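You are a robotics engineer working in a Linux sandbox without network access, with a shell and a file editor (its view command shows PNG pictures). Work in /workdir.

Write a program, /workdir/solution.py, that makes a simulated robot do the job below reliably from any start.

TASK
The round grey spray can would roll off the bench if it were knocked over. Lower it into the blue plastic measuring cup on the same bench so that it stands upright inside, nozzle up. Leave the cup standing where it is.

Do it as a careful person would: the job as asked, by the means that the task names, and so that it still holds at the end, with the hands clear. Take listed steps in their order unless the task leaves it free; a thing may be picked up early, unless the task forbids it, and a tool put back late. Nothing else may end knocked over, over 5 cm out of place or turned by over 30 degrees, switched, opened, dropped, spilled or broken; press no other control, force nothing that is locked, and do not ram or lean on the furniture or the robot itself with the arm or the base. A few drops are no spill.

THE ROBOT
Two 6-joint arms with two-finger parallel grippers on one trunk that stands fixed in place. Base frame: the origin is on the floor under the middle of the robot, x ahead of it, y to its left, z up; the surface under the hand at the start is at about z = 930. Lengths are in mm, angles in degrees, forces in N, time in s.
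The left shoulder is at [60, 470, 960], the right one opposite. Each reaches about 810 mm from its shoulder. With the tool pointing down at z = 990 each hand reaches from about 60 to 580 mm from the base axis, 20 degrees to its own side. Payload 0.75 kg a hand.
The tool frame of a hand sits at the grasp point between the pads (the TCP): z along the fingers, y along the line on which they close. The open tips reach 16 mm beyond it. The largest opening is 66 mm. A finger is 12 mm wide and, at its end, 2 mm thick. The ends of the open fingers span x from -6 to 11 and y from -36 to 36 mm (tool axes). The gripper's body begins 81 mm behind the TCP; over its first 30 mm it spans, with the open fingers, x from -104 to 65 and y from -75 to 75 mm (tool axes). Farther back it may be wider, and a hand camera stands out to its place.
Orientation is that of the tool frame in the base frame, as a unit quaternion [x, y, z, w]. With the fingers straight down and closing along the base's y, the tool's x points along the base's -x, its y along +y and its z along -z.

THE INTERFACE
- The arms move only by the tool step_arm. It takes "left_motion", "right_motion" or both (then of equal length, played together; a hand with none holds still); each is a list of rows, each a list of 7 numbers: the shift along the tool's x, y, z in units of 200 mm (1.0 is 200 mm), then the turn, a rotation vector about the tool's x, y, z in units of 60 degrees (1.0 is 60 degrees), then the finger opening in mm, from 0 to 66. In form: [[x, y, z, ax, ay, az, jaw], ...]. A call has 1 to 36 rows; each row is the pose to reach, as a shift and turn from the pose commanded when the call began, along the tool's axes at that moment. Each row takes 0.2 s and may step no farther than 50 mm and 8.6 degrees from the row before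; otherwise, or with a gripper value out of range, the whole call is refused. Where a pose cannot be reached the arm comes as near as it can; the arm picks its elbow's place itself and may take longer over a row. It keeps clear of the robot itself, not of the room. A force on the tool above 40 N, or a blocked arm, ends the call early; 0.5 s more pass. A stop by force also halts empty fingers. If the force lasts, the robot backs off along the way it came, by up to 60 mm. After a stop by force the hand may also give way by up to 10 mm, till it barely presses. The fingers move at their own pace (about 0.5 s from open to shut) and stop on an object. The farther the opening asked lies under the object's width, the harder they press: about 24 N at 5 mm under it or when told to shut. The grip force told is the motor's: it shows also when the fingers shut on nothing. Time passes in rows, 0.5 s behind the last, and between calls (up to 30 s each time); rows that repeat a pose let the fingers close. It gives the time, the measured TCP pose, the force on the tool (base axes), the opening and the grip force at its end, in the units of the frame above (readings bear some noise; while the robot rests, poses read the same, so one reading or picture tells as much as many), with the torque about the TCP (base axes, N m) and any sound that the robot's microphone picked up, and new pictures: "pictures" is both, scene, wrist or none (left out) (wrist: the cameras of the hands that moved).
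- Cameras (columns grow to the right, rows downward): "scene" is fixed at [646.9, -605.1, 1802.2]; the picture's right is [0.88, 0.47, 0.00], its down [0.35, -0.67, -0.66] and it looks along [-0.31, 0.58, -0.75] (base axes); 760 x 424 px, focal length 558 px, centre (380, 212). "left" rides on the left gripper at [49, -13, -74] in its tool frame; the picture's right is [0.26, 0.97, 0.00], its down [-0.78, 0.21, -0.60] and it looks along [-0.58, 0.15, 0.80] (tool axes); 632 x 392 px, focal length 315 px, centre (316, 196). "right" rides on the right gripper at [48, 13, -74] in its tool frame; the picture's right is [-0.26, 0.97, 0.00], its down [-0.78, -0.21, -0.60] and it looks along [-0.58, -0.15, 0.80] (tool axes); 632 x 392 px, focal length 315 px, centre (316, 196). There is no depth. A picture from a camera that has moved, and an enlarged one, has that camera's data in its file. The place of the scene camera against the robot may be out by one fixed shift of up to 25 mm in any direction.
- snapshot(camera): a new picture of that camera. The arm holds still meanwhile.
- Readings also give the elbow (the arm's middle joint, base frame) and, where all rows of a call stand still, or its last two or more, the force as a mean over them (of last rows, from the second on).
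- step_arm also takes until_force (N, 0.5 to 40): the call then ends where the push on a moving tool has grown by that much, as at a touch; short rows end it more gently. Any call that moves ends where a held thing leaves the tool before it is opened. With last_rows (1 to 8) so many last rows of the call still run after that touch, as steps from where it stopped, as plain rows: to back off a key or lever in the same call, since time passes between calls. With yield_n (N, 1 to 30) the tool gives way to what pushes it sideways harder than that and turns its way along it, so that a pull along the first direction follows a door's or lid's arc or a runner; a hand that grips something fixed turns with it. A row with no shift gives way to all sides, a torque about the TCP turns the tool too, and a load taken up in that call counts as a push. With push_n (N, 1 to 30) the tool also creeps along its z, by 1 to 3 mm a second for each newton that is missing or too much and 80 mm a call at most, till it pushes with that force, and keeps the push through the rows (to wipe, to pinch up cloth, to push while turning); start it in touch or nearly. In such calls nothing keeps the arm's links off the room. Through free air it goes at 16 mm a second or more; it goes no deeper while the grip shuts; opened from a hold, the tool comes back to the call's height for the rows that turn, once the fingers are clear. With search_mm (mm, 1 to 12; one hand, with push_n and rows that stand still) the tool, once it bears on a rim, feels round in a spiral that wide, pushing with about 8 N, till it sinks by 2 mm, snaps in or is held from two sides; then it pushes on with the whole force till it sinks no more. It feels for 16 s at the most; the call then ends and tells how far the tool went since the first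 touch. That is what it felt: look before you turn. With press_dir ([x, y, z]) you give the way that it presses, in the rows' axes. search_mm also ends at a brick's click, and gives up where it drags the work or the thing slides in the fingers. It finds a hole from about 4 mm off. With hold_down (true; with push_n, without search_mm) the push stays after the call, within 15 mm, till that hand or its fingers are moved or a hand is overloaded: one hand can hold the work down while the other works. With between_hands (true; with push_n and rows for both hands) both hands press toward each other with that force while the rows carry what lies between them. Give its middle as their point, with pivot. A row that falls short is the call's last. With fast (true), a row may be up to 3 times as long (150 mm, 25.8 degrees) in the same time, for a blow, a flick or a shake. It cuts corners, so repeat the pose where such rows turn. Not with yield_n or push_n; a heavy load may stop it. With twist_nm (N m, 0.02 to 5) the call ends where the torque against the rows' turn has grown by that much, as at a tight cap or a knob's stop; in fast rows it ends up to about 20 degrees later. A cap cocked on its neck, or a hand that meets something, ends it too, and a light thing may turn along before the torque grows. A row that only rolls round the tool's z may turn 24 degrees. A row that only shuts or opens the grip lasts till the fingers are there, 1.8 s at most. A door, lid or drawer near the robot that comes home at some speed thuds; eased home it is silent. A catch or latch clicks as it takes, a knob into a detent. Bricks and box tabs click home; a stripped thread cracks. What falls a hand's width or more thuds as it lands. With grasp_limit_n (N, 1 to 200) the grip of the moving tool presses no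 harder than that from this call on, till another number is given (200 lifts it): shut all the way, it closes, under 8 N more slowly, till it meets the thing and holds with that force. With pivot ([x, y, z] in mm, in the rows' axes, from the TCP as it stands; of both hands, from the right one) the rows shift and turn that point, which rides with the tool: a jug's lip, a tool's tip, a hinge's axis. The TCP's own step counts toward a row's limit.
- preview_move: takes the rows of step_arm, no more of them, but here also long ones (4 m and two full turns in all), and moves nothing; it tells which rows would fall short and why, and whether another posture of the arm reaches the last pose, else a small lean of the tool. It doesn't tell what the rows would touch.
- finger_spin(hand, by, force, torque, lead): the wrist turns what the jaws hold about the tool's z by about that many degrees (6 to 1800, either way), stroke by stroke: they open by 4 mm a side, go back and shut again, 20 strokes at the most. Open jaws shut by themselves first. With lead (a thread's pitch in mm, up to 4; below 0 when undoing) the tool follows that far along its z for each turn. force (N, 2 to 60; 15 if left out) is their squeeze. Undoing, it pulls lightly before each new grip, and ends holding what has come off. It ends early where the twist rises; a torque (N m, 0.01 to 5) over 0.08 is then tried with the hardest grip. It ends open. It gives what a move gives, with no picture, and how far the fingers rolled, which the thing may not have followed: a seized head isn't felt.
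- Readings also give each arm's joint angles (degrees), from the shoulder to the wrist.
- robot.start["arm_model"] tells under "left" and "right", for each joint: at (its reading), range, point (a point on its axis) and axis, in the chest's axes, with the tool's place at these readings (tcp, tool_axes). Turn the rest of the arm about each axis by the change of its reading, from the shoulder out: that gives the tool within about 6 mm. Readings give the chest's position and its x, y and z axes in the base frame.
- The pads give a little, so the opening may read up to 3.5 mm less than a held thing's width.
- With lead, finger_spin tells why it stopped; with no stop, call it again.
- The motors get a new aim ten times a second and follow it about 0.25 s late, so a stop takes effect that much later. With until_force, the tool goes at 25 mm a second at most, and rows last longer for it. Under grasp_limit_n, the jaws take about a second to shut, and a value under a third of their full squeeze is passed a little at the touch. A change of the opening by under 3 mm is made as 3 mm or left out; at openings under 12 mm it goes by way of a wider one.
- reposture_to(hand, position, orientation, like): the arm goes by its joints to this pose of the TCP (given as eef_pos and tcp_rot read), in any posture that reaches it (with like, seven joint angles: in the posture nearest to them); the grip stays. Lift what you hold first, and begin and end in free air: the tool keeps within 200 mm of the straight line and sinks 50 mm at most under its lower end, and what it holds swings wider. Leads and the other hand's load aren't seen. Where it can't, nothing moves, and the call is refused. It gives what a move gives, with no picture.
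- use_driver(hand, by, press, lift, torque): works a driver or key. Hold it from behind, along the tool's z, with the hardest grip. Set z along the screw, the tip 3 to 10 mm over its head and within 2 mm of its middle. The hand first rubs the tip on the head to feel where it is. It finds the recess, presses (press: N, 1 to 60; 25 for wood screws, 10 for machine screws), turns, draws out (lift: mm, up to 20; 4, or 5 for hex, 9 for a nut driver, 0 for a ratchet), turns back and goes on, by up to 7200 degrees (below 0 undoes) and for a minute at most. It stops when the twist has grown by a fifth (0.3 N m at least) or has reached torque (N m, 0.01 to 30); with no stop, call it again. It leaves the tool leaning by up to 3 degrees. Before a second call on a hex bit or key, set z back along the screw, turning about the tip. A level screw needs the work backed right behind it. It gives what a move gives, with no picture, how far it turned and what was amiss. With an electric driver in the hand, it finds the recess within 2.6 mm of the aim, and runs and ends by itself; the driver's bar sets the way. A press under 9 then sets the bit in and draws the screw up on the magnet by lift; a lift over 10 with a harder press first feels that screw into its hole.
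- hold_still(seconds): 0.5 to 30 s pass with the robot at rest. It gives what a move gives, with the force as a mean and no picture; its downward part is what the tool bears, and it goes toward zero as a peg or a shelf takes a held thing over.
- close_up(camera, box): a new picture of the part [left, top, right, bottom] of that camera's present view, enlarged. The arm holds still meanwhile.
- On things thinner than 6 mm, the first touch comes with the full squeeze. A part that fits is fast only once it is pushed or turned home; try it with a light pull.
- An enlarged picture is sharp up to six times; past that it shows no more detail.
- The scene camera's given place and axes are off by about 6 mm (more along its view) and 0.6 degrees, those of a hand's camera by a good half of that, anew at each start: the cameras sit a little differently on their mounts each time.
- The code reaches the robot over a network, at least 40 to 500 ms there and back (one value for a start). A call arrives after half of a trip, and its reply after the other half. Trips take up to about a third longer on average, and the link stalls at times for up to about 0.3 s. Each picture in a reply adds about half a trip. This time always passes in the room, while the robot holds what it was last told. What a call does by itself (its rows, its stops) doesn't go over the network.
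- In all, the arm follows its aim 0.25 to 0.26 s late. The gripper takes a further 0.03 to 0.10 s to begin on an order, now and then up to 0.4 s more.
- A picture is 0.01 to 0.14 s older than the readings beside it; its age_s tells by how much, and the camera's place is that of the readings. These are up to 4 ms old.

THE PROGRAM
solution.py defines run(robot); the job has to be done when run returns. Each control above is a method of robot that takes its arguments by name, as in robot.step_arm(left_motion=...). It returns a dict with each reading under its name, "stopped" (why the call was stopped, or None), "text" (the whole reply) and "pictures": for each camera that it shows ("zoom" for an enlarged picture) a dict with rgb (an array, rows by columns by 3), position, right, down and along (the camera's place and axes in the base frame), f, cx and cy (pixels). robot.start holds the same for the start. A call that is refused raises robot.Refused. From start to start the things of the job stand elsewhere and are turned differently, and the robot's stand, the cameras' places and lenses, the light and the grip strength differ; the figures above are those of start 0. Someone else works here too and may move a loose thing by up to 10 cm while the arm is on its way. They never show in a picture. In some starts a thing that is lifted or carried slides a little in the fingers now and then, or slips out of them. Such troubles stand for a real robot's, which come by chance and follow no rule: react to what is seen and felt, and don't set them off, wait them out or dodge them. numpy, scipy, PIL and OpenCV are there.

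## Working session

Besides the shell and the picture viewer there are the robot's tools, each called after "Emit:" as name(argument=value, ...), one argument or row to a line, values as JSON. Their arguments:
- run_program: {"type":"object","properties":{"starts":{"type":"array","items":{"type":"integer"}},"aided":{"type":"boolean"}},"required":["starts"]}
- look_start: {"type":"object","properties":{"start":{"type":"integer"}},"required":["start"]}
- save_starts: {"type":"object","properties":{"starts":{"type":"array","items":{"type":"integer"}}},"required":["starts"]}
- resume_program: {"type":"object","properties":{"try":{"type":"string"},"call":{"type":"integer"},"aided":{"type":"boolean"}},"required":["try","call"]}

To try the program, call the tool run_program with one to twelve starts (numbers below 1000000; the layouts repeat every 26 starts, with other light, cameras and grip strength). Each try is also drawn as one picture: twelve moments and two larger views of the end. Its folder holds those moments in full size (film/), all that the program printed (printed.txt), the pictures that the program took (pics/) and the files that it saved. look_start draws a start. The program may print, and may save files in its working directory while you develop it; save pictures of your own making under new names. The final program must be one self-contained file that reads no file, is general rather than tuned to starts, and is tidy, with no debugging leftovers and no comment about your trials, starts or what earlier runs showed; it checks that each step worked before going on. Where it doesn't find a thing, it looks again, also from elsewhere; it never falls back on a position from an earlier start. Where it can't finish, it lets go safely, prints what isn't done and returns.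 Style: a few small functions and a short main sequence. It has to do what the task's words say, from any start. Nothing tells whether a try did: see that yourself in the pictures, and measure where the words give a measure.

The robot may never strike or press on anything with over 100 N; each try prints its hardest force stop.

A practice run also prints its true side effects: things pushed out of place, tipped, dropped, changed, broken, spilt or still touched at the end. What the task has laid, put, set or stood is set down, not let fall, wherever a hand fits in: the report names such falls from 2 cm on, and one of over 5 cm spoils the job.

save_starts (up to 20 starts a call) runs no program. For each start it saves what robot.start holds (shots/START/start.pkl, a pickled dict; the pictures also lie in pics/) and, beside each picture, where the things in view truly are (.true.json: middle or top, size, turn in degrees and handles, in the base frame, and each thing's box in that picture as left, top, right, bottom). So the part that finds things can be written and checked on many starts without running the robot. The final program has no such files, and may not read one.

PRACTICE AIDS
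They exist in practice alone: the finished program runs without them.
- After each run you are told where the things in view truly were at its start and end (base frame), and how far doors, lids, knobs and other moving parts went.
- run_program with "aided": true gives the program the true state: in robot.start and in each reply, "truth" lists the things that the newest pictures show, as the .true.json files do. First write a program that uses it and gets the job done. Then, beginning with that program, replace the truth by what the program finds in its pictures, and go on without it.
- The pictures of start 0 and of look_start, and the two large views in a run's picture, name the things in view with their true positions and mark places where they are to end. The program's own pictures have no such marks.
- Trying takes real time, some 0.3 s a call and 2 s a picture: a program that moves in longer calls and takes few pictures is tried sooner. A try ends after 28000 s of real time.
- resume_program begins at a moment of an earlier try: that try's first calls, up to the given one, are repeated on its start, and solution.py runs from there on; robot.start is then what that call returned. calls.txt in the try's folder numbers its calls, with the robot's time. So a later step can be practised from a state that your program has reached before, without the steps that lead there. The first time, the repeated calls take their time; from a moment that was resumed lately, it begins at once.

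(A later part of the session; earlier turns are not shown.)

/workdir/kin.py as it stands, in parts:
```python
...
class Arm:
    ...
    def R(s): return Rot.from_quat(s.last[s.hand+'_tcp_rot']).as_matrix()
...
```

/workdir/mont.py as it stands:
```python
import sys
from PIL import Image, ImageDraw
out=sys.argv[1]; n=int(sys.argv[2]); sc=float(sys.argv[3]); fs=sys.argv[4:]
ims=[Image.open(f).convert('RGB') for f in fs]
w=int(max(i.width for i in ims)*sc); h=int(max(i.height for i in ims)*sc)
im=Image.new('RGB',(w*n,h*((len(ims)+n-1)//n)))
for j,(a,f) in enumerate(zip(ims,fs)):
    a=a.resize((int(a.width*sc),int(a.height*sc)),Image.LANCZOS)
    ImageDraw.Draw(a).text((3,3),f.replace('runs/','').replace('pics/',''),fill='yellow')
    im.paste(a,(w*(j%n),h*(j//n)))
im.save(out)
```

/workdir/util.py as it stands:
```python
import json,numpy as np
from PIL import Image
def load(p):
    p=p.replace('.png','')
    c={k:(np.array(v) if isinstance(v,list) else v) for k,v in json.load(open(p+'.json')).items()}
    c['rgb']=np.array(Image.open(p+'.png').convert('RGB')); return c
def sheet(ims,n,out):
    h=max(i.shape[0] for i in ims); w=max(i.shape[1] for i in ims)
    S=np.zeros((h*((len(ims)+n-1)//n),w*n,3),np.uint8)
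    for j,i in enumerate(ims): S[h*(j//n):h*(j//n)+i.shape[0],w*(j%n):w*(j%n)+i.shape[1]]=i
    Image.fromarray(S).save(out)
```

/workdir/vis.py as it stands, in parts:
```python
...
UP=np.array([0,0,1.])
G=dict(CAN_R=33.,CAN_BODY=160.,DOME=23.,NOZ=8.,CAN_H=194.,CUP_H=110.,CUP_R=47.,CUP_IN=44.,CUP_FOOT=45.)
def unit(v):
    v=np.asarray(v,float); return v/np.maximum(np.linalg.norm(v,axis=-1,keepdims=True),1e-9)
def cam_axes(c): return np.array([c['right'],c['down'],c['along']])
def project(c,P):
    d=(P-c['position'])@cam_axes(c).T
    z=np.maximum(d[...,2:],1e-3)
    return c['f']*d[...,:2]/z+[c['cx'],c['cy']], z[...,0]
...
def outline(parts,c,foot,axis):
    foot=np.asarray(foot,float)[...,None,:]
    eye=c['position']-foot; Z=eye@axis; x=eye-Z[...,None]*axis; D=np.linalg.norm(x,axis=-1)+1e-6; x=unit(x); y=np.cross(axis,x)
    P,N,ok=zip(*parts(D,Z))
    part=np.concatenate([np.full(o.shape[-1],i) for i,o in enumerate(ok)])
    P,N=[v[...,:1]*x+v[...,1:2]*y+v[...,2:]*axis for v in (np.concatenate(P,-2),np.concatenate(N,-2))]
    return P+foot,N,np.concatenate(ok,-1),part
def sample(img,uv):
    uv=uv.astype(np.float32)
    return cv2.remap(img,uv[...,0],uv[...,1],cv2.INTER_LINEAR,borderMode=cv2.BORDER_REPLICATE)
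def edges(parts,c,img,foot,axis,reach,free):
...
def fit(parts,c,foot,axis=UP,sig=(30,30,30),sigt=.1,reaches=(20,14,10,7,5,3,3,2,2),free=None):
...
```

Emit:
run_program(
  starts=[0,4,8,9,14,16,17,18],
  aided=true,
)

```text
start 0: the program ran to its end; ended at 14 s after 8 calls; force stops 0; side effects: none; picture: runs/005_start0/film.png
truly, at the start (base frame, mm): brake cleaner can middle [422.0, -142.0, 1027.0], turned 53.0 degrees; mixing cup middle [578.0, 121.0, 985.0], turned 115.0 degrees; spare hub bearing middle [550.0, -382.0, 980.0], slid to 0.0 (shut 0.0, open 16.0); wheel hub middle [550.0, -382.0, 956.0], turned -70.0 degrees
truly, at the end (base frame, mm): brake cleaner can middle [422.0, -142.0, 1027.0], turned 53.0 degrees; mixing cup middle [578.0, 121.0, 985.0], turned 115.0 degrees; spare hub bearing middle [550.0, -382.0, 980.0], slid to 0.0 (shut 0.0, open 16.0); wheel hub middle [550.0, -382.0, 956.0], turned -70.0 degrees
truly, parts that move: spare hub bearing slides from 0 (shut) to 16 (open) mm: 0 at the start, 0 to 0 on the way, 0 at the end
 t 5.5 p [341.0, -68.2, 1162.6] ypr [-41.   23.1  -0.4] F [-3.9, 9.3, -1.9] w 0.0 18.1 q [71.2, 16.4, 0.0, 71.7, -47.9, 38.6, -126.8] None [([422.0, -142.0, 1027.0], 0), ([578.0, 121.0, 985.0], 0)]
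 t 7.5 p [340.6, -68.8, 1163.4] ypr [-40.8  22.9  -0.4] F [-2.2, 8.4, -0.6] w 30.0 0.1 q [71.3, 16.3, 0.0, 71.7, -48.3, 38.6, -126.2] None [([422.0, -142.0, 1027.0], 0), ([578.0, 121.0, 985.0], 0)]
 t 9.5 p [340.0, -69.1, 1163.0] ypr [-41.   23.   -0.3] F [-3.9, 8.7, -1.6] w 65.9 0.0 q [71.3, 16.4, 0.0, 71.7, -48.0, 38.5, -126.5] None [([422.0, -142.0, 1027.0], 0), ([578.0, 121.0, 985.0], 0)]
 t 11.5 p [361.0, -89.3, 1097.0] ypr [-41.4  22.5  -0.1] F [-0.5, -1.6, 6.7] w 65.9 0.1 q [69.6, 22.4, 0.0, 75.5, -58.6, 30.8, -114.0] None [([422.0, -142.0, 1027.0], 0), ([578.0, 121.0, 985.0], 0)]
 t 13.3 p [374.8, -101.8, 1055.0] ypr [-41.4  22.7  -0.2] F [-3.5, 4.1, 4.4] w 65.9 0.1 q [68.6, 27.4, 0.0, 75.5, -65.4, 27.6, -106.4] None [([422.0, -142.0, 1027.0], 0), ([578.0, 121.0, 985.0], 0)]

start 4: the program ran to its end; ended at 12 s after 8 calls; force stops 0; side effects: none; picture: runs/005_start4/film.png
truly, at the start (base frame, mm): brake cleaner can middle [405.0, 51.0, 1027.0], turned 14.0 degrees; mixing cup middle [489.0, 216.0, 985.0], turned 159.0 degrees
truly, at the end (base frame, mm): brake cleaner can middle [405.0, 51.0, 1027.0], turned 14.0 degrees; mixing cup middle [489.0, 216.0, 985.0], turned 159.0 degrees; wheel hub middle [623.0, -200.0, 956.0], turned -70.0 degrees
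truly, parts that move: spare hub bearing slides from 0 (shut) to 16 (open) mm: 0 at the start, 0 to 0 on the way, 0 at the end
 t 5.0 p [313.5, 105.5, 1158.2] ypr [-32.   23.7  -0.9] F [2.5, -4.7, -3.3] w 0.0 26.1 q [69.8, -13.8, 0.0, 109.0, -59.2, 40.7, -112.0] None [([405.0, 51.0, 1027.0], 0), ([489.0, 216.0, 985.0], 0)]
 t 6.7 p [314.2, 105.7, 1159.0] ypr [-31.9  23.5  -0.7] F [5.2, -13.4, 5.5] w 30.0 0.1 q [69.8, -13.8, 0.0, 109.0, -59.6, 40.7, -111.5] None [([405.0, 51.0, 1027.0], 0), ([489.0, 216.0, 985.0], 0)]
 t 8.3 p [314.3, 105.6, 1159.0] ypr [-32.1  23.5  -0.7] F [4.9, -14.0, 5.1] w 66.1 0.0 q [69.7, -13.8, 0.0, 109.0, -59.4, 40.5, -111.8] None [([405.0, 51.0, 1027.0], 0), ([489.0, 216.0, 985.0], 0)]
 t 10.0 p [336.4, 95.9, 1101.2] ypr [-32.6  22.1   0.2] F [-0.4, -2.9, 7.3] w 66.1 0.0 q [66.3, -8.7, 0.0, 116.0, -75.8, 32.0, -92.3] None [([405.0, 51.0, 1027.0], 0), ([489.0, 216.0, 985.0], 0)]
 t 11.5 p [352.0, 84.0, 1061.6] ypr [-32.7  22.    0.2] F [-1.0, -1.7, 5.5] w 66.1 0.0 q [64.6, -2.8, 0.0, 117.7, -88.9, 29.4, -78.0] None [([405.0, 51.0, 1027.0], 0), ([489.0, 216.0, 985.0], 0)]

start 8: the program ran to its end; ended at 13 s after 8 calls; force stops 0; side effects: none; picture: runs/005_start8/film.png
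truly, at the start (base frame, mm): brake cleaner can middle [456.0, 61.0, 1027.0], turned -97.0 degrees; mixing cup middle [587.0, 186.0, 985.0], turned 47.0 degrees; spare hub bearing middle [550.0, -326.0, 980.0], slid to 0.0 (shut 0.0, open 16.0); wheel hub middle [550.0, -326.0, 956.0], turned -70.0 degrees
truly, at the end (base frame, mm): brake cleaner can middle [456.0, 61.0, 1027.0], turned -97.0 degrees; mixing cup middle [587.0, 186.0, 985.0], turned 47.0 degrees; spare hub bearing middle [550.0, -326.0, 980.0], slid to 0.0 (shut 0.0, open 16.0); wheel hub middle [550.0, -326.0, 956.0], turned -70.0 degrees
truly, parts that move: spare hub bearing slides from 0 (shut) to 16 (open) mm: 0 at the start, 0 to 0 on the way, 0 at the end
 t 5.6 p [361.5, 107.7, 1158.6] ypr [-27.3  23.6  -0.8] F [6.4, -8.0, 2.8] w 0.0 25.4 q [63.5, -9.0, 0.0, 104.2, -58.5, 39.3, -113.0] None [([456.0, 61.0, 1027.0], 0), ([587.0, 186.0, 985.0], 0)]
 t 7.4 p [361.5, 107.7, 1158.6] ypr [-27.4  23.6  -0.8] F [5.5, -11.1, 2.2] w 29.9 0.1 q [63.5, -9.0, 0.0, 104.2, -58.5, 39.3, -112.9] None [([456.0, 61.0, 1027.0], 0), ([587.0, 186.0, 985.0], 0)]
 t 9.3 p [361.6, 107.9, 1158.6] ypr [-27.2  23.6  -0.8] F [6.7, -7.9, 0.7] w 66.0 0.0 q [63.5, -9.0, 0.0, 104.2, -58.6, 39.4, -112.9] None [([456.0, 61.0, 1027.0], 0), ([587.0, 186.0, 985.0], 0)]
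 t 11.2 p [384.4, 97.9, 1101.5] ypr [-28.2  22.1   0.2] F [0.0, -3.5, 6.9] w 66.0 0.1 q [60.5, -3.7, 0.0, 110.4, -74.8, 31.0, -93.9] None [([456.0, 61.0, 1027.0], 0), ([587.0, 186.0, 985.0], 0)]
 t 12.8 p [401.7, 88.4, 1061.4] ypr [-28.2  22.1   0.2] F [-0.3, -3.5, 5.7] w 66.0 0.2 q [58.8, 2.0, 0.0, 111.8, -87.4, 28.3, -80.2] None [([456.0, 61.0, 1027.0], 0), ([587.0, 186.0, 985.0], 0)]

start 9: the program ran to its end; ended at 12 s after 8 calls; force stops 0; side effects: none; picture: runs/005_start9/film.png
truly, at the start (base frame, mm): brake cleaner can middle [371.0, -123.0, 1027.0], turned 110.0 degrees; mixing cup middle [404.0, 27.0, 985.0], turned -152.0 degrees; spare hub bearing middle [550.0, -408.0, 980.0], slid to 0.0 (shut 0.0, open 16.0); wheel hub middle [550.0, -408.0, 956.0], turned -70.0 degrees
truly, at the end (base frame, mm): brake cleaner can middle [371.0, -123.0, 1027.0], turned 110.0 degrees; mixing cup middle [404.0, 27.0, 985.0], turned -152.0 degrees; spare hub bearing middle [550.0, -408.0, 980.0], slid to 0.0 (shut 0.0, open 16.0); wheel hub middle [550.0, -408.0, 956.0], turned -70.0 degrees
truly, parts that move: spare hub bearing slides from 0 (shut) to 16 (open) mm: 0 at the start, 0 to 0 on the way, 0 at the end
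 t 4.4 p [276.8, -173.6, 1162.8] ypr [29.8 23.3  0.7] F [0.5, 11.2, 3.7] w 0.0 18.1 q [74.4, -27.6, 0.0, 119.9, -60.3, 48.1, -110.0] None [([371.0, -123.0, 1027.0], 0), ([404.0, 27.0, 985.0], 0)]
 t 6.9 p [276.8, -173.7, 1162.4] ypr [29.9 23.4  0.5] F [-1.3, 3.0, 4.1] w 29.9 0.0 q [74.3, -27.6, 0.0, 119.9, -60.1, 48.0, -109.9] None [([371.0, -123.0, 1027.0], 0), ([404.0, 27.0, 985.0], 0)]
 t 9.0 p [276.6, -173.9, 1161.3] ypr [29.7 23.7  0.4] F [-2.2, -1.4, -3.1] w 66.0 0.1 q [74.3, -27.6, 0.0, 119.9, -59.7, 48.1, -110.2] None [([371.0, -123.0, 1027.0], 0), ([404.0, 27.0, 985.0], 0)]
 t 10.7 p [300.9, -164.6, 1102.2] ypr [29.9 22.3 -0.3] F [-1.9, 2.4, 6.5] w 66.0 0.1 q [69.2, -22.7, 0.0, 128.6, -73.9, 37.5, -92.5] None [([371.0, -123.0, 1027.0], 0), ([404.0, 27.0, 985.0], 0)]
 t 12.1 p [318.4, -153.6, 1062.7] ypr [30.1 22.2 -0.3] F [-0.9, 2.3, 6.5] w 66.0 0.1 q [66.3, -16.4, 0.0, 131.3, -87.0, 33.4, -77.9] None [([371.0, -123.0, 1027.0], 0), ([404.0, 27.0, 985.0], 0)]

start 14: the program ran to its end; ended at 12 s after 8 calls; force stops 0; side effects: none; picture: runs/005_start14/film.png
truly, at the start (base frame, mm): brake cleaner can middle [436.0, -135.0, 1027.0], turned -72.0 degrees; mixing cup middle [361.0, 30.0, 985.0], turned 92.0 degrees; spare hub bearing middle [550.0, -423.0, 980.0], slid to 0.0 (shut 0.0, open 16.0); wheel hub middle [550.0, -423.0, 956.0], turned -70.0 degrees
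truly, at the end (base frame, mm): brake cleaner can middle [436.0, -135.0, 1027.0], turned -72.0 degrees; mixing cup middle [361.0, 30.0, 985.0], turned 92.0 degrees; spare hub bearing middle [550.0, -423.0, 980.0], slid to 0.0 (shut 0.0, open 16.0); wheel hub middle [550.0, -423.0, 956.0], turned -70.0 degrees
truly, parts that move: spare hub bearing slides from 0 (shut) to 16 (open) mm: 0 at the start, 0 to 0 on the way, 0 at the end
 t 4.6 p [337.9, -176.5, 1161.0] ypr [22.9 23.4  0.6] F [4.5, 11.4, 4.7] w 0.0 20.6 q [63.9, -21.0, 0.0, 115.0, -60.0, 44.0, -110.4] None [([436.0, -135.0, 1027.0], 0), ([361.0, 30.0, 985.0], 0)]
 t 6.7 p [337.8, -176.5, 1160.9] ypr [22.9 23.4  0.6] F [0.2, 0.6, 0.1] w 30.0 0.0 q [63.9, -21.0, 0.0, 115.0, -60.0, 44.0, -110.4] None [([436.0, -135.0, 1027.0], 0), ([361.0, 30.0, 985.0], 0)]
 t 8.4 p [337.8, -176.5, 1160.9] ypr [22.9 23.4  0.6] F [0.2, 0.5, -1.3] w 66.0 0.1 q [63.9, -21.0, 0.0, 115.0, -60.0, 44.0, -110.4] None [([436.0, -135.0, 1027.0], 0), ([361.0, 30.0, 985.0], 0)]
 t 10.2 p [361.8, -167.8, 1101.5] ypr [23.4 22.2  0. ] F [-2.0, 1.9, 5.3] w 66.0 0.1 q [60.0, -15.5, 0.0, 122.6, -75.6, 34.7, -91.8] None [([436.0, -135.0, 1027.0], 0), ([361.0, 30.0, 985.0], 0)]
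 t 11.7 p [380.2, -159.0, 1061.5] ypr [23.5 22.1 -0. ] F [-1.5, 2.3, 6.1] w 66.0 0.0 q [57.6, -9.3, 0.0, 124.8, -89.0, 31.3, -77.0] None [([436.0, -135.0, 1027.0], 0), ([361.0, 30.0, 985.0], 0)]

start 16: the program ran to its end; ended at 13 s after 8 calls; force stops 0; side effects: none; picture: runs/005_start16/film.png
truly, at the start (base frame, mm): brake cleaner can middle [342.0, -120.0, 1027.0], turned 146.0 degrees; mixing cup middle [527.0, -109.0, 985.0], turned -69.0 degrees
truly, at the end (base frame, mm): brake cleaner can middle [342.0, -120.0, 1027.0], turned 146.0 degrees; mixing cup middle [527.0, -109.0, 985.0], turned -69.0 degrees; wheel hub middle [550.0, -489.0, 956.0], turned -70.0 degrees
 t 5.3 p [250.9, -176.0, 1163.1] ypr [32.8 23.4  1. ] F [0.3, 10.4, 3.5] w 0.0 25.3 q [79.4, -30.6, 0.0, 121.9, -60.3, 50.4, -110.1] None [([342.0, -120.0, 1027.0], 0), ([527.0, -109.0, 985.0], 0)]
 t 8.0 p [250.8, -176.0, 1163.1] ypr [32.6 23.4  1. ] F [0.9, 0.7, 1.4] w 29.9 0.1 q [79.4, -30.6, 0.0, 121.9, -60.3, 50.4, -110.1] None [([342.0, -120.0, 1027.0], 0), ([527.0, -109.0, 985.0], 0)]
 t 9.8 p [250.8, -176.0, 1163.1] ypr [32.6 23.4  1. ] F [1.4, 1.6, 1.0] w 66.0 0.2 q [79.4, -30.6, 0.0, 121.9, -60.3, 50.4, -110.1] None [([342.0, -120.0, 1027.0], 0), ([527.0, -109.0, 985.0], 0)]
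 t 11.6 p [273.9, -164.2, 1102.7] ypr [33.1 21.9 -0.3] F [-2.1, 2.0, 8.0] w 66.0 0.2 q [74.0, -25.7, 0.0, 131.0, -74.0, 39.3, -92.2] None [([342.0, -120.0, 1027.0], 0), ([527.0, -109.0, 985.0], 0)]
 t 13.1 p [291.2, -153.0, 1063.8] ypr [33.  22.  -0.2] F [-2.3, 1.3, 6.9] w 66.0 0.0 q [70.7, -19.5, 0.0, 134.1, -86.8, 34.6, -77.7] None [([342.0, -120.0, 1027.0], 0), ([527.0, -109.0, 985.0], 0)]

start 17: the program ran to its end; ended at 10 s after 8 calls; force stops 0; side effects: none; picture: runs/005_start17/film.png
truly, at the start (base frame, mm): brake cleaner can middle [375.0, -119.0, 1027.0], turned -4.0 degrees; mixing cup middle [425.0, 48.0, 985.0], turned -11.0 degrees; spare hub bearing middle [550.0, -425.0, 980.0], slid to 0.0 (shut 0.0, open 16.0); wheel hub middle [550.0, -425.0, 956.0], turned -70.0 degrees
truly, at the end (base frame, mm): brake cleaner can middle [375.0, -119.0, 1027.0], turned -4.0 degrees; mixing cup middle [425.0, 48.0, 985.0], turned -11.0 degrees; spare hub bearing middle [550.0, -425.0, 980.0], slid to 0.0 (shut 0.0, open 16.0); wheel hub middle [550.0, -425.0, 956.0], turned -70.0 degrees
truly, parts that move: spare hub bearing slides from 0 (shut) to 16 (open) mm: 0 at the start, 0 to 0 on the way, 0 at the end
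 t 4.3 p [296.5, -41.5, 1162.0] ypr [-43.5  23.3  -0.3] F [-4.9, 16.4, -7.0] w 0.0 26.2 q [75.0, 7.7, 0.0, 83.9, -52.0, 37.5, -121.4] None [([375.0, -119.0, 1027.0], 0), ([425.0, 48.0, 985.0], 0)]
 t 5.8 p [296.1, -42.6, 1162.0] ypr [-43.6  23.3  -0.2] F [-2.6, 16.0, -7.6] w 30.1 0.0 q [75.0, 7.7, 0.0, 83.9, -52.0, 37.3, -121.3] None [([375.0, -119.0, 1027.0], 0), ([425.0, 48.0, 985.0], 0)]
 t 7.4 p [296.2, -42.3, 1161.9] ypr [-43.5  23.3  -0.3] F [-3.9, 17.0, -8.1] w 66.0 0.1 q [75.0, 7.7, 0.0, 83.9, -52.0, 37.4, -121.3] None [([375.0, -119.0, 1027.0], 0), ([425.0, 48.0, 985.0], 0)]
 t 9.0 p [316.8, -63.7, 1098.6] ypr [-43.7  22.6   0.1] F [-0.4, -4.0, 7.0] w 66.0 0.0 q [73.1, 14.1, 0.0, 87.6, -64.9, 30.0, -106.2] None [([375.0, -119.0, 1027.0], 0), ([425.0, 48.0, 985.0], 0)]
 t 10.4 p [330.5, -77.9, 1057.5] ypr [-43.7  22.8  -0.2] F [-1.6, 1.0, 4.9] w 66.0 0.0 q [71.9, 19.4, 0.0, 87.7, -73.3, 27.1, -97.1] None [([375.0, -119.0, 1027.0], 0), ([425.0, 48.0, 985.0], 0)]

start 18: the program ran to its end; ended at 11 s after 8 calls; force stops 0; side effects: none; picture: runs/005_start18/film.png
truly, at the start (base frame, mm): brake cleaner can middle [528.0, -203.0, 1027.0], turned -63.0 degrees; mixing cup middle [485.0, 54.0, 985.0], turned -129.0 degrees; spare hub bearing middle [607.0, -500.0, 980.0], slid to 0.0 (shut 0.0, open 16.0); wheel hub middle [607.0, -500.0, 956.0], turned -70.0 degrees
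truly, at the end (base frame, mm): brake cleaner can middle [528.0, -203.0, 1027.0], turned -63.0 degrees; mixing cup middle [485.0, 54.0, 985.0], turned -129.0 degrees; spare hub bearing middle [607.0, -500.0, 980.0], slid to 0.0 (shut 0.0, open 16.0); wheel hub middle [607.0, -500.0, 956.0], turned -70.0 degrees
truly, parts that move: spare hub bearing slides from 0 (shut) to 16 (open) mm: 0 at the start, 0 to 0 on the way, 0 at the end
 t 4.3 p [420.5, -226.1, 1169.4] ypr [11.5 22.5 -0. ] F [-0.9, 1.0, 3.9] w 0.0 19.4 q [49.1, -16.0, 0.0, 109.7, -59.5, 41.0, -111.6] None [([528.0, -203.0, 1027.0], 0), ([485.0, 54.0, 985.0], 0)]
 t 6.0 p [420.5, -225.7, 1169.5] ypr [11.5 22.4  0.2] F [-2.1, 0.4, 3.7] w 30.0 0.0 q [49.1, -16.0, 0.0, 109.7, -59.5, 40.9, -111.9] None [([528.0, -203.0, 1027.0], 0), ([485.0, 54.0, 985.0], 0)]
 t 7.6 p [421.0, -226.2, 1170.3] ypr [11.5 22.2 -0. ] F [1.7, 1.5, 6.8] w 66.0 0.0 q [49.1, -16.0, 0.0, 109.7, -59.9, 40.9, -111.3] None [([528.0, -203.0, 1027.0], 0), ([485.0, 54.0, 985.0], 0)]
 t 9.3 p [448.9, -219.1, 1102.0] ypr [11.7 22.3 -0.1] F [-0.6, 2.3, 6.2] w 66.0 0.0 q [45.7, -9.2, 0.0, 116.2, -75.1, 32.4, -93.1] None [([528.0, -203.0, 1027.0], 0), ([485.0, 54.0, 985.0], 0)]
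 t 10.7 p [467.4, -215.4, 1063.0] ypr [11.7 22.3  0. ] F [-1.2, 3.4, 6.3] w 66.0 0.0 q [43.8, -3.6, 0.0, 118.2, -87.9, 29.4, -79.1] None [([528.0, -203.0, 1027.0], 0), ([485.0, 54.0, 985.0], 0)]
```

```bash
cd /workdir; ls runs/005_start0/pics | grep png | xargs; python mont.py pics/m.png 3 0.75 runs/005_start18/pics/00[4-8]_right.png runs/005_start0/pics/00[678]_left.png runs/005_start16/pics/006_right.png
```

```text
000_left.png 000_right.png 000_scene.png 001_zoom.png 002_zoom.png 004_left.png 006_left.png 007_left.png 008_left.png 010_left.png
```

View /workdir/pics/m.png

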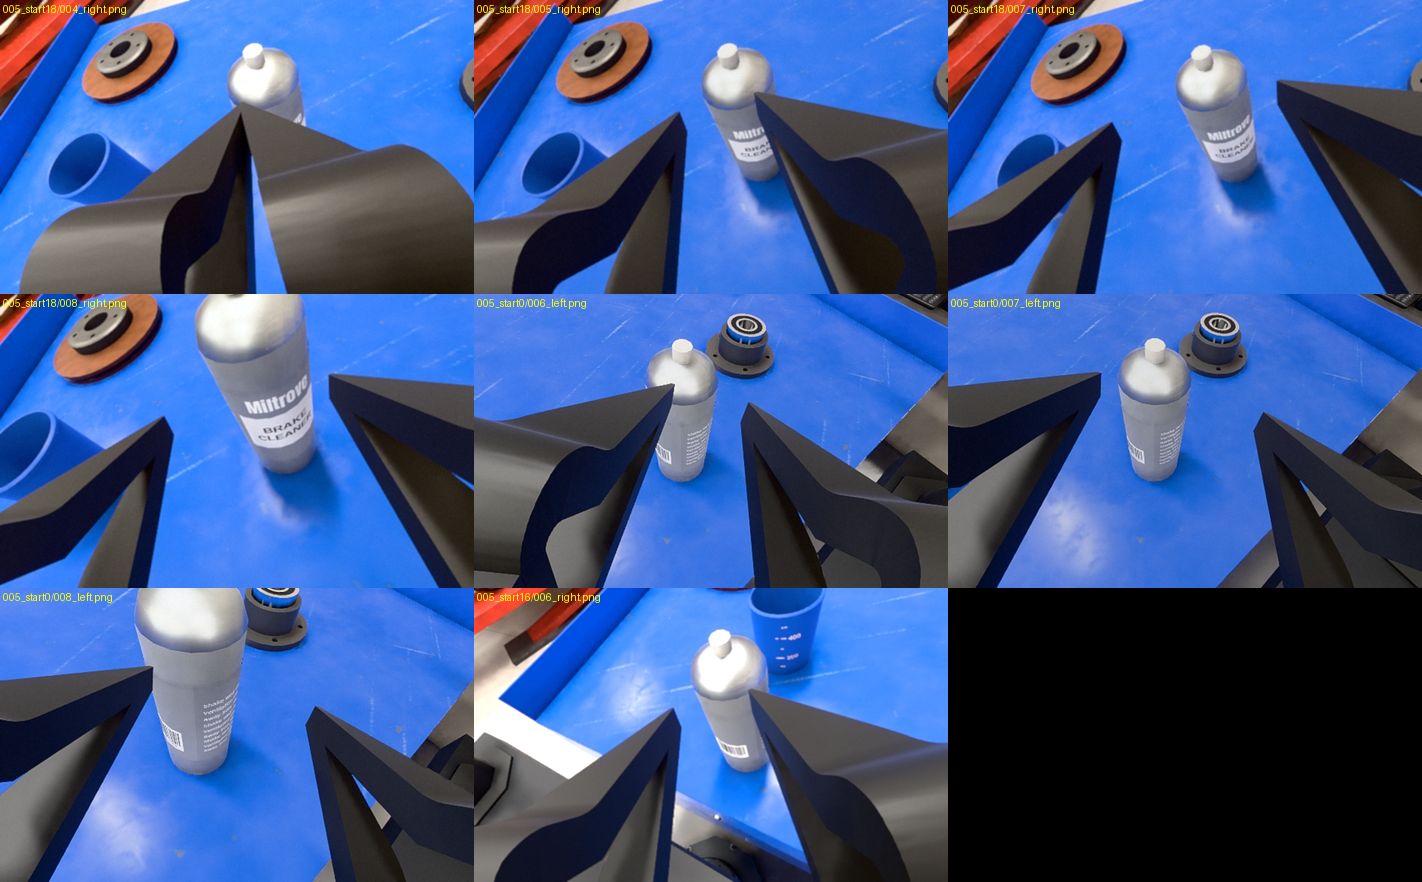

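```bash
cd /workdir; cat > t2.py <<'E'
from vis import *; from util import *
import pickle,glob
from scipy.optimize import least_squares
np.set_printoptions(precision=2,suppress=True,linewidth=200)
def toolcam(r,h):
    c=dict(r['pictures'][h]); R=Rot.from_quat(r[h+'_tcp_rot']).as_matrix()
    c['position']=R.T@(c['position']-r[h+'_eef_pos'])
    for k in('right','down','along'): c[k]=R.T@c[k]
    return c
data=[]
for i,f in enumerate(sorted(glob.glob('runs/005*/log.pkl'))):
    h,log=pickle.load(open(f,'rb'))
    for r in log[3:7]: data.append((i,toolcam(r,h),r[h+'_gripper_width']))
    print(h,data[-1][1]['position'],data[-1][1]['f'],data[-1][1]['along'])
def bp(c,uv,y):
    d=cam_axes(c).T@np.r_[(np.array(uv)-[316,196])/c['f'],1]; return c['position']+d*(y-c['position'][1])/d[1]
c=data[4][1]
pts=np.array([bp(c,(415,105),33),bp(c,(417,135),33),bp(c,(555,391),35),bp(c,(631,125),42)])-[0,33,0]; print(pts)
def shifted(c,o):
    c=dict(c); c['position']=c['position']+o[:3]; T=Rot.from_rotvec(np.radians(o[3:])).as_matrix()
    for k in('right','down','along'): c[k]=T@c[k]
    return c
SEG=[(0,1,np.linspace(.25,.75,5)),(1,2,np.linspace(.05,.9,20)),(3,0,np.linspace(.3,.92,12))]
def model(c,w,pts):
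    U=[];N=[]
    for s in(1,-1):
        P=(pts+[0,w/2,0])*[1,s,1]
        for a,b,t in SEG:
            uv,_=project(c,P[a]+t[:,None]*(P[b]-P[a])); d=unit(uv[-1]-uv[0]); U.append(uv); N.append(np.tile(s*np.array([-d[1],d[0]]),(len(t),1)))
    return np.concatenate(U),np.concatenate(N)
off=np.zeros((8,6))
for i in range(8):
    _,c,w=data[4*i+2]; B=cv2.GaussianBlur(c['rgb'][...,2].astype(np.float32),(0,0),1.5); best=(-1e9,)
    for x in range(-10,11):
        for y in range(-10,11):
            for z in range(-10,11,2):
                o=np.r_[cam_axes(c).T@[x,y,z],0,0,0]; U,N=model(shifted(c,o),w,pts); s=(sample(B,(U+3*N)[None])-sample(B,(U-3*N)[None])).mean()
                if s>best[0]: best=(s,o)
    off[i]=best[1]; print(best)
for reach in(10,6,4,3,2):
    obs=[]
    for i,c,w in data:
        U,N=model(shifted(c,off[i]),w,pts); s=np.arange(-reach,reach+.01,.1)
        g=gaussian_filter1d(sample(c['rgb'][...,2].astype(np.float32),U[:,None]-.5+s[:,None]*N[:,None]),6,axis=1,order=1)*10
        ok=(g.max(1)>12)&(U[:,0]>3)&(U[:,0]<628)&(U[:,1]<388)
        if w<5: ok[:25]=0; ok[37:62]=0
        obs.append((U+s[g.argmax(1)][:,None]*N,ok))
    z2=pts[2:,2].copy()
    def f(v):
        p=v[:12].reshape(4,3); o=v[12:].reshape(8,6); r=[(o/[3.5,3.5,3.5,.35,.35,.35]).ravel()*.5,p[2:,2]-z2]
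        for (i,c,w),(Q,ok) in zip(data,obs):
            U,N=model(shifted(c,o[i]),w,p); e=((Q-U)*N).sum(1)[ok]; r.append(e/(1+(e/(reach/4))**2)**.35)
        return np.concatenate(r)
    r=least_squares(f,np.r_[pts.ravel(),off.ravel()],max_nfev=15); pts=r.x[:12].reshape(4,3); off=r.x[12:].reshape(8,6); print(reach,np.std(r.fun))
print(pts); print(off)
E
python t2.py
```

```text
left [ 50.26 -14.07 -75.05] 315.3 [-0.58  0.15  0.8 ]
right [ 48.56  12.95 -74.89] 315.3 [-0.58 -0.15  0.8 ]
right [ 48.45  12.97 -74.75] 315.3 [-0.58 -0.15  0.8 ]
left [ 50.22 -13.99 -74.66] 315.3 [-0.58  0.15  0.8 ]
right [ 48.72  13.26 -74.71] 315.3 [-0.58 -0.15  0.8 ]
left [ 50.13 -14.06 -74.75] 315.3 [-0.58  0.15  0.8 ]
left [ 50.04 -14.02 -74.85] 315.3 [-0.58  0.15  0.8 ]
right [ 48.47  13.39 -74.67] 315.3 [-0.58 -0.15  0.8 ]
[[  7.83   0.    17.1 ]
 [ -2.63   0.    17.77]
 [-11.64   2.   -54.  ]
 [ 26.72   9.   -43.53]]
(np.float32(89.43488), array([-2.7 ,  3.82,  4.81,  0.  ,  0.  ,  0.  ]))
(np.float32(92.068855), array([-2.57, -2.76,  2.61,  0.  ,  0.  ,  0.  ]))
(np.float32(93.94533), array([ 1.72, -1.62,  8.39,  0.  ,  0.  ,  0.  ]))
(np.float32(101.17137), array([-3.84,  1.03,  7.01,  0.  ,  0.  ,  0.  ]))
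(np.float32(92.52647), array([ 0.53, -5.02,  4.42,  0.  ,  0.  ,  0.  ]))
(np.float32(95.901306), array([-3.34, -0.15,  2.61,  0.  ,  0.  ,  0.  ]))
(np.float32(81.57471), array([ 1.26,  4.84, -5.  ,  0.  ,  0.  ,  0.  ]))
(np.float32(110.98488), array([ 0.38,  0.1 , -2.2 ,  0.  ,  0.  ,  0.  ]))
10 0.7930222479887544
6 0.5861499211011215
4 0.5129051115064084
3 0.45385890844779075
2 0.35256064689310584
[[  9.87   0.14  12.58]
 [ -0.24  -0.05  12.04]
 [-24.33   6.65 -54.  ]
 [ 21.    24.96 -43.53]]
[[-0.76  3.61  1.06  0.09 -0.39  0.17]
 [-0.98 -3.07 -1.1  -0.3   0.26  0.25]
 [ 3.15 -1.97  5.38 -0.05 -0.23 -0.13]
 [-1.65  1.41  1.44  0.01 -0.11  0.29]
 [ 0.77 -4.29  2.84  0.    0.32  0.35]
 [-4.14 -0.99  3.45  0.    0.21 -0.13]
 [ 1.32  3.78 -6.69  0.01  0.07 -0.32]
 [ 2.3   0.43 -6.38  0.1  -0.08  0.26]]
```

```bash
cd /workdir; cat > t3.py <<'E'
from vis import *; from util import *
import pickle,glob
from scipy.optimize import least_squares
np.set_printoptions(precision=2,suppress=True,linewidth=200)
G['CUP_FOOT']=43; G['DOME']=22
for k,parts,name,keys in((1,can_parts,' can',['CAN_R','CAN_BODY','DOME','NOZ']),(2,cup_parts,'cup',['CUP_R','CUP_IN','CUP_FOOT'])):
    D=[]
    for f in sorted(glob.glob('runs/005*/log.pkl')):
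        h,log=pickle.load(open(f,'rb')); c=log[k]['pictures']['zoom']
        t=np.array([t for t in log[0]['truth'] if name in t['name']][0]['centre']); t[2]=930
        rs=[fit(parts,c,t+[dx,dy,0],sigt=.01,sig=(15,15,15),reaches=(14,10,7,5,3,2)) for dx in range(-20,21,10) for dy in range(-20,21,10)]
        r=max(rs,key=lambda r:r[2]); print(f,r[0]-t,round(r[2],2)); D.append([c,r[0],r[1],t])
    for reach in(5,4,3):
        obs=[]
        for c,ft,ax,t in D:
            P,N,gain,off,w,ok,uv,n,part=edges(parts,c,c['rgb'].astype(np.float32),ft,ax,reach,None); obs.append((uv+off[:,None]*n,n,w))
        def f(v):
            G.update(zip(keys,v)); r=[]
            for (c,_,_,t),(Q,n,w),u in zip(D,obs,v[len(keys):].reshape(-1,5)):
                P,_,_,_=outline(parts,c,u[:3],unit(np.r_[u[3:],1])); r+= [((project(c,P)[0]-Q)*n).sum(1)*w,(u[:3]-t)/15,u[3:]/.015]
            return np.concatenate(r)
        r=least_squares(f,np.r_[[G[k] for k in keys],np.concatenate([np.r_[d[1],d[2][:2]] for d in D])],loss='soft_l1',f_scale=.5,x_scale='jac',max_nfev=30); f(r.x)
        for d,u in zip(D,r.x[len(keys):].reshape(-1,5)): d[1]=u[:3]; d[2]=unit(np.r_[u[3:],1])
        print(keys,r.x[:len(keys)],np.std(r.fun))
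E
python t3.py
```

```text
runs/005_start0/log.pkl [  0.6    8.49 -22.04] 0.84
runs/005_start14/log.pkl [-0.42 -7.74 -9.8 ] 0.92
runs/005_start16/log.pkl [-28.34 -12.49   1.72] 0.78
runs/005_start17/log.pkl [  3.71  -9.21 -10.42] 0.91
runs/005_start18/log.pkl [  8.32   6.11 -12.55] 0.9
runs/005_start4/log.pkl [  5.89   0.13 -16.11] 0.82
runs/005_start8/log.pkl [ 4.82 -8.33 -5.33] 0.78
runs/005_start9/log.pkl [  9.27  10.4  -18.3 ] 0.91
['CAN_R', 'CAN_BODY', 'DOME', 'NOZ'] [ 33.08 153.84  33.65   7.85] 0.4534507687313551
['CAN_R', 'CAN_BODY', 'DOME', 'NOZ'] [ 33.06 153.26  34.37   7.81] 0.3949348067673891
['CAN_R', 'CAN_BODY', 'DOME', 'NOZ'] [ 33.05 153.16  34.5    7.8 ] 0.3886812508422536
runs/005_start0/log.pkl [ -0.09   3.5  -15.99] 0.93
runs/005_start14/log.pkl [ -5.92 -14.91   0.84] 0.89
runs/005_start16/log.pkl [-21.35  -7.21   8.52] 0.9
runs/005_start17/log.pkl [ 7.09 -9.63 -5.15] 0.91
runs/005_start18/log.pkl [8.27 5.12 1.72] 0.99
runs/005_start4/log.pkl [ 9.74 -4.96 -7.12] 0.93
runs/005_start8/log.pkl [ 4.49 -4.48  2.02] 0.95
runs/005_start9/log.pkl [  5.73  14.18 -10.83] 0.93
['CUP_R', 'CUP_IN', 'CUP_FOOT'] [47.94 44.78 43.14] 0.5057585247080261
['CUP_R', 'CUP_IN', 'CUP_FOOT'] [47.99 44.74 43.03] 0.3953081806948017
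['CUP_R', 'CUP_IN', 'CUP_FOOT'] [47.98 44.73 43.02] 0.3679412254926696
```

```bash
cd /workdir; mkdir -p src; cat > src/a_see.py <<'E'
"""Stand the spray can upright in the measuring cup.

The scene camera finds both things roughly. One hand, rolled so that its camera looks down past
the fingers, then takes the can by its body from the side and lowers it into the cup by sight.
Lengths are in mm, angles in degrees.
"""
from collections import namedtuple

import cv2
import numpy as np
from scipy.ndimage import gaussian_filter1d
from scipy.spatial.transform import Rotation

UP = np.array([0.0, 0.0, 1.0])
BENCH_Z = 930.0
CAN_RADIUS, CAN_BODY, CAN_DOME, CAN_HEIGHT = 33.0, 153.0, 34.0, 194.0
CUP_RADIUS, CUP_BORE, CUP_FOOT, CUP_HEIGHT, CUP_FLOOR = 48.0, 44.75, 43.0, 110.0, 3.0

# Corners of one finger in tool axes, y counted from half the opening:
# root of the upper edge, upper tip, lower tip, root of the lower edge.
FINGER = np.array([[21.0, 25.0, -43.5], [9.9, 0.1, 12.6], [-0.2, 0.0, 12.0], [-24.3, 6.7, -54.0]])

Shape = namedtuple("Shape", "name curves maps")
Fit = namedtuple("Fit", "foot axis score")


def unit(v):
    v = np.asarray(v, float)
    return v / np.maximum(np.linalg.norm(v, axis=-1, keepdims=True), 1e-9)


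def level(v):
    return np.asarray(v, float) * [1, 1, 0]


def length(v):
    return float(np.linalg.norm(v))


def turn_between(a, b):
    """The shortest turn that takes the direction a to b."""
    return Rotation.from_rotvec(unit(np.cross(a, b)) * np.arccos(np.clip(a @ b, -1, 1))).as_matrix()


def grid(*ranges):
    return np.stack(np.meshgrid(*ranges, indexing="ij"), -1).reshape(-1, len(ranges))


def ramp(x, low, high):
    return np.clip((x - low) / (high - low), 0, 1)


# ---------------------------------------------------------------- outlines of round things
# Each curve gives points, outward normals and visibility in the thing's own axes,
# for an eye that is `far` from its axis (along x) and `high` above its foot.

def flanks(far, high, foot_radius, top_radius, height, count):
    share = np.tile(np.linspace(0.04, 0.95, count), 2)
    radius, z = foot_radius + share * (top_radius - foot_radius), share * height
    slope = (foot_radius - top_radius) / height
    cos = np.clip((radius - slope * (high - z)) / far, -1, 1)
    sin = np.repeat([1, -1], count) * np.sqrt(1 - cos ** 2)
    points = np.stack([radius * cos, radius * sin, z + 0 * cos], -1)
    return points, np.stack([cos, sin, slope + 0 * cos], -1), abs(cos) < 1


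def ring(far, high, radius, z, count, front_only=False):
    angle = np.linspace(0, 2 * np.pi, count, endpoint=False) + 0 * far
    cos, sin = np.cos(angle), np.sin(angle)
    points = np.stack([radius * cos, radius * sin, z + 0 * cos], -1)
    normals = np.stack([cos * (high - z), sin * (high - z), radius - far * cos], -1)
    return points, normals, (far * cos > radius) | (not front_only)


def dome(far, high, radius, z, height, count):
    size, across = np.array([radius, radius, height]), np.array([0.0, 1.0, 0.0])
    eye = np.stack([far, 0 * far, high - z], -1) / size
    near = np.minimum(1 / np.linalg.norm(eye, axis=-1, keepdims=True), 1)
    angle = np.linspace(0, 2 * np.pi, count, endpoint=False)[:, None]
    spoke = np.cos(angle) * across + np.sin(angle) * np.cross(unit(eye), across)
    ball = near * unit(eye) + np.sqrt(1 - near ** 2) * spoke
    return ball * size + z * UP, ball / size, (ball[..., 2] > 0) & (abs(ball[..., 1]) > 0.3)


def can_curves(far, high):
    return (flanks(far, high, CAN_RADIUS, CAN_RADIUS, CAN_BODY, 22),
            ring(far, high, CAN_RADIUS, 0, 36, front_only=True),
            dome(far, high, CAN_RADIUS, CAN_BODY, CAN_DOME, 32))


def cup_curves(far, high):
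    return (ring(far, high, CUP_BORE, CUP_HEIGHT, 56),
            flanks(far, high, CUP_FOOT, CUP_RADIUS, CUP_HEIGHT, 10),
            ring(far, high, CUP_FOOT, 0, 20, front_only=True))


def rim_curves(far, high):
    return (ring(far, high, CUP_BORE, CUP_HEIGHT, 120),)


def can_maps(red, green, blue):
    """A map that rises outward over the thing's edge, and how well each pixel's colour suits it."""
    return blue - red, ramp(red, 25, 60) * ramp(red / (blue + 1), 0.3, 0.5) * ramp(blue - red, -50, -25)


def cup_maps(red, green, blue):
    return 2 * green + 0.5 * blue, ramp(blue - red, 25, 50) * ramp(red / (blue + 1), 0.7, 0.5)


CAN = Shape("can", can_curves, can_maps)
CUP = Shape("cup", cup_curves, cup_maps)
RIM = Shape("cup", rim_curves, cup_maps)


# ---------------------------------------------------------------- seeing

def sample(image, pixels):
    pixels = (pixels - 0.5).astype(np.float32)
    return cv2.remap(image, pixels[..., 0], pixels[..., 1], cv2.INTER_LINEAR,
                     borderMode=cv2.BORDER_REPLICATE).reshape(pixels.shape[:-1])


class View:
    """A picture with its camera; `free` marks the pixels that no finger or border spoils."""

    def __init__(self, picture):
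        self.colours = cv2.split(np.asarray(picture["rgb"], np.float32))
        self.eye = np.array(picture["position"], float)
        self.axes = np.array([picture["right"], picture["down"], picture["along"]], float)
        self.focal, self.centre = picture["f"], np.array([picture["cx"], picture["cy"]])
        self.free = np.zeros_like(self.colours[0])
        self.free[3:-3, 3:-3] = 1

    def project(self, points):
        local = (points - self.eye) @ self.axes.T
        scale = self.focal / np.maximum(local[..., 2], 1)
        return local[..., :2] * scale[..., None] + self.centre, scale

    def outline(self, shape, foot, axis):
        """Outline points and normals in space and in the picture, pixels per mm, and visibility."""
        foot = np.asarray(foot, float)[..., None, :]
        high = (self.eye - foot) @ axis
        out = self.eye - foot - high[..., None] * axis
        points, normals, seen = zip(*shape.curves(np.linalg.norm(out, axis=-1) + 1e-6, high))
        frame = np.concatenate([unit(out), np.cross(axis, unit(out)), axis + 0 * out], -2)
        points, normals = np.concatenate(points, -2) @ frame, unit(np.concatenate(normals, -2)) @ frame
        pixels, scale = self.project(points + foot)
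        across = normals @ self.axes[:2].T
        seen = np.concatenate(seen, -1) & (sample(self.free, pixels) > 0.99)
        return points, normals, pixels, unit(across), scale / (np.linalg.norm(across, axis=-1) + 1e-6), seen


def find_edges(contrast, colour, pixels, across, reach):
    """For each outline pixel, how far outward the best rising edge lies, and its weight."""
    steps = np.arange(-reach - 2, reach + 2.1, 0.5)
    line = pixels[:, None] + steps[:, None] * across[:, None]
    along = (across[:, ::-1] * [1, -1])[:, None]
    profile = np.mean([sample(contrast, line + k * along) for k in (-2, -1, 0, 1, 2)], 0)
    rise = np.maximum(2 * gaussian_filter1d(profile, 1.5, axis=1, order=1), 0)
    peak = (rise >= np.roll(rise, 1, 1)) & (rise >= np.roll(rise, -1, 1)) & (abs(steps) <= reach)
    peak = peak * sample(colour, line - 2.5 * across[:, None])
    best = np.clip((peak * rise / (rise + 15) * np.exp(-0.5 * (steps / reach) ** 2)).argmax(1), 1, len(steps) - 2)
    rows = np.arange(len(best))
    before, top, after = (rise[rows, best + k] for k in (-1, 0, 1))
    offset = steps[best] + np.clip(0.25 * (before - after) / (before - 2 * top + after - 1e-6), -0.5, 0.5)
    return offset, peak[rows, best] * ramp(top, 2, 8)


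def refine(view, shape, maps, foot, axis, spread, lean, reach):
    """Draw the outline onto the edges; `spread` and `lean` tell how far off the guess may be."""
    guess, pose = np.r_[foot, axis], np.r_[foot, axis]
    stiffness = np.r_[np.broadcast_to(spread, 3), [np.radians(lean)] * 3] ** -2.0
    for span in np.r_[np.geomspace(reach, 2, 8), 2]:
        points, normals, pixels, across, scale, seen = view.outline(shape, pose[:3], pose[3:])
        offset, weight = find_edges(*maps, pixels, across, span)
        tilt = normals * (points @ pose[3:])[:, None] - points * (normals @ pose[3:])[:, None]
        slope, step = scale[:, None] * np.c_[normals, tilt], np.zeros(6)
        for width in span * np.array([1, 0.5, 0.3, 0.3]):
            trust = seen * weight / (1 + ((offset - slope @ step) / width) ** 2) ** 2
            step = np.linalg.solve((slope.T * trust) @ slope + np.diag(stiffness),
                                   slope.T @ (trust * offset) + stiffness * (guess - pose))
        pose = np.r_[pose[:3] + step[:3], unit(pose[3:] + step[3:])]
    hits = seen * weight * (abs(offset - slope @ step) < np.maximum(1, 0.4 * scale))
    return Fit(pose[:3], pose[3:], hits.sum() / max(seen.sum(), 30))


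def locate(view, shape, near, radius, step=4.0, axis=UP, spread=15.0, lean=1.0):
    """The best fit of the shape with its foot within about `radius` of `near`."""
    maps = shape.maps(*view.colours)
    span = np.arange(-radius, radius + 1, step)
    feet = near + grid(span, span, [0])
    gap = float(np.clip(0.8 * step * view.project(near + 80 * UP)[1], 1.5, 8))
    contrast, colour = (cv2.GaussianBlur(m, (0, 0), 0.4 * gap) for m in maps)
    scores = []
    for batch in np.array_split(feet, 1 + len(feet) // 2000):
        _, _, pixels, across, _, seen = view.outline(shape, batch, axis)
        inside, outside = pixels - gap * across, pixels + gap * across
        match = np.tanh((sample(contrast, outside) - sample(contrast, inside)) / 40) * sample(colour, inside)
        scores.append((match * seen).sum(1) / np.maximum(seen.sum(1), 40))
    scores, fits = np.concatenate(scores), []
    for _ in range(6):
        foot = feet[scores.argmax()]
        scores[np.linalg.norm(feet - foot, axis=1) < 2.5 * step] = -1
        fits += [refine(view, shape, maps, foot, axis, spread, lean, k * gap) for k in (1.5, 4)]
    return max(fits, key=lambda fit: fit.score)
E
cat >> util.py <<'E'
import cv2
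def draw(v,items,sc=1):
    im=cv2.resize(np.dstack(v.colours).astype(np.uint8),None,fx=sc,fy=sc,interpolation=cv2.INTER_CUBIC)
    for k,(sh,f) in enumerate(items):
        _,_,uv,_,_,ok=v.outline(sh,f.foot,f.axis)
        col=(255,255,0) if sh.name=='cup' else (255,0,0)
        for p in uv[ok]: cv2.circle(im,tuple(int(round(x*sc-.5)) for x in p),1,col,-1)
        cv2.putText(im,'%.2f'%f.score,(5,30+15*k),0,.5,col)
    return im
E
cat > t4.py <<'E'
import sys,time,glob; sys.path.insert(0,'src')
from a_see import *; from util import *
np.set_printoptions(precision=0,suppress=True,linewidth=200)
for i in range(int(sys.argv[1]),int(sys.argv[2])):
    v=View(load(f'shots/{i}/pics/000_scene')); T=json.load(open(f'shots/{i}/pics/000_scene.true.json'))['things']
    o=f'{i}'; t0=time.time()
    for sh,t in zip((CAN,CUP),T):
        f=locate(v,sh,np.array([500,0,930.]),380,step=5,spread=(20,20,3),lean=.5); e=(f.foot-t['centre'])[:2]
        o+=f'  {e} {f.score:.2f}'+(' BAD' if length(e)>40 else '')
    print(o,round(time.time()-t0,1))
E
python t4.py 0 40
```

```text
0  [ 8. -8.] 0.75  [ -1. -11.] 0.61 2.1
1  [5. 2.] 0.84  [4. 1.] 0.50 1.9
2  [-8. -8.] 0.81  [-8. -7.] 0.85 1.9
3  [-11.  -8.] 0.99  [-8. -3.] 0.77 2.0
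4  [12. -5.] 0.81  [11. -9.] 0.60 1.9
5  [-8. 14.] 0.89  [-7. 14.] 0.82 2.0
6  [-5.  6.] 0.87  [-5.  4.] 0.80 2.0
7  [-3.  2.] 0.85  [-3.  1.] 0.74 2.1
8  [ 5. -6.] 0.91  [ 4. -4.] 0.69 2.0
9  [ 2. 24.] 0.82  [ 0. 19.] 0.56 2.0
10  [-1. -4.] 0.99  [-0. -3.] 0.74 1.9
11  [ 4. -1.] 0.76  [ 6. -2.] 0.86 2.1
12  [ 6. -3.] 0.76  [ 7. -9.] 0.64 2.1
13  [-2.  5.] 1.00  [-2.  4.] 0.77 2.0
14  [ -5. -11.] 0.86  [ -6. -13.] 0.87 1.9
15  [-4. -0.] 0.78  [-4. -0.] 0.81 1.9
16  [-29. -13.] 0.61  [-25.  -9.] 0.86 2.1
17  [12. -7.] 0.71  [  8. -10.] 0.94 2.1
18  [8. 9.] 0.91  [8. 6.] 1.00 2.0
19  [18. -1.] 0.88  [18. -3.] 0.86 2.0
20  [ 3. -0.] 0.73  [ 4. -4.] 0.74 2.0
21  [-5. -1.] 0.92  [-7. -0.] 0.75 1.9
22  [ 8. 13.] 0.58  [5. 7.] 0.62 1.9
23  [9. 7.] 0.89  [10.  7.] 0.79 2.0
24  [10.  1.] 0.76  [7. 2.] 0.83 1.9
25  [-10.  -3.] 0.87  [-9. -7.] 0.93 1.9
26  [-4. 27.] 0.80  [-7. 23.] 0.58 2.0
27  [20. 20.] 0.71  [20. 17.] 0.72 2.1
28  [-12.  20.] 0.87  [-12.  17.] 0.57 2.1
29  [-18.  21.] 0.83  [-15.  20.] 0.63 2.0
30  [-11. -12.] 0.77  [-12. -13.] 0.79 2.0
31  [ 0. -9.] 0.81  [ 2. -9.] 0.84 1.9
32  [11.  8.] 0.75  [11.  7.] 0.91 2.1
33  [ 9. 14.] 1.00  [ 9. 14.] 0.81 1.9
34  [-6. 14.] 0.73  [-5. 12.] 0.92 2.0
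35  [ -4. -23.] 0.77  [ -6. -26.] 0.52 2.1
36  [ 4. 25.] 0.78  [ 6. 20.] 0.81 2.1
37  [ 1. 23.] 0.85  [ 2. 17.] 0.85 2.1
38  [-4. -1.] 0.74  [-5. -3.] 0.94 2.0
39  [14.  7.] 0.81  [17.  2.] 0.63 2.1
```

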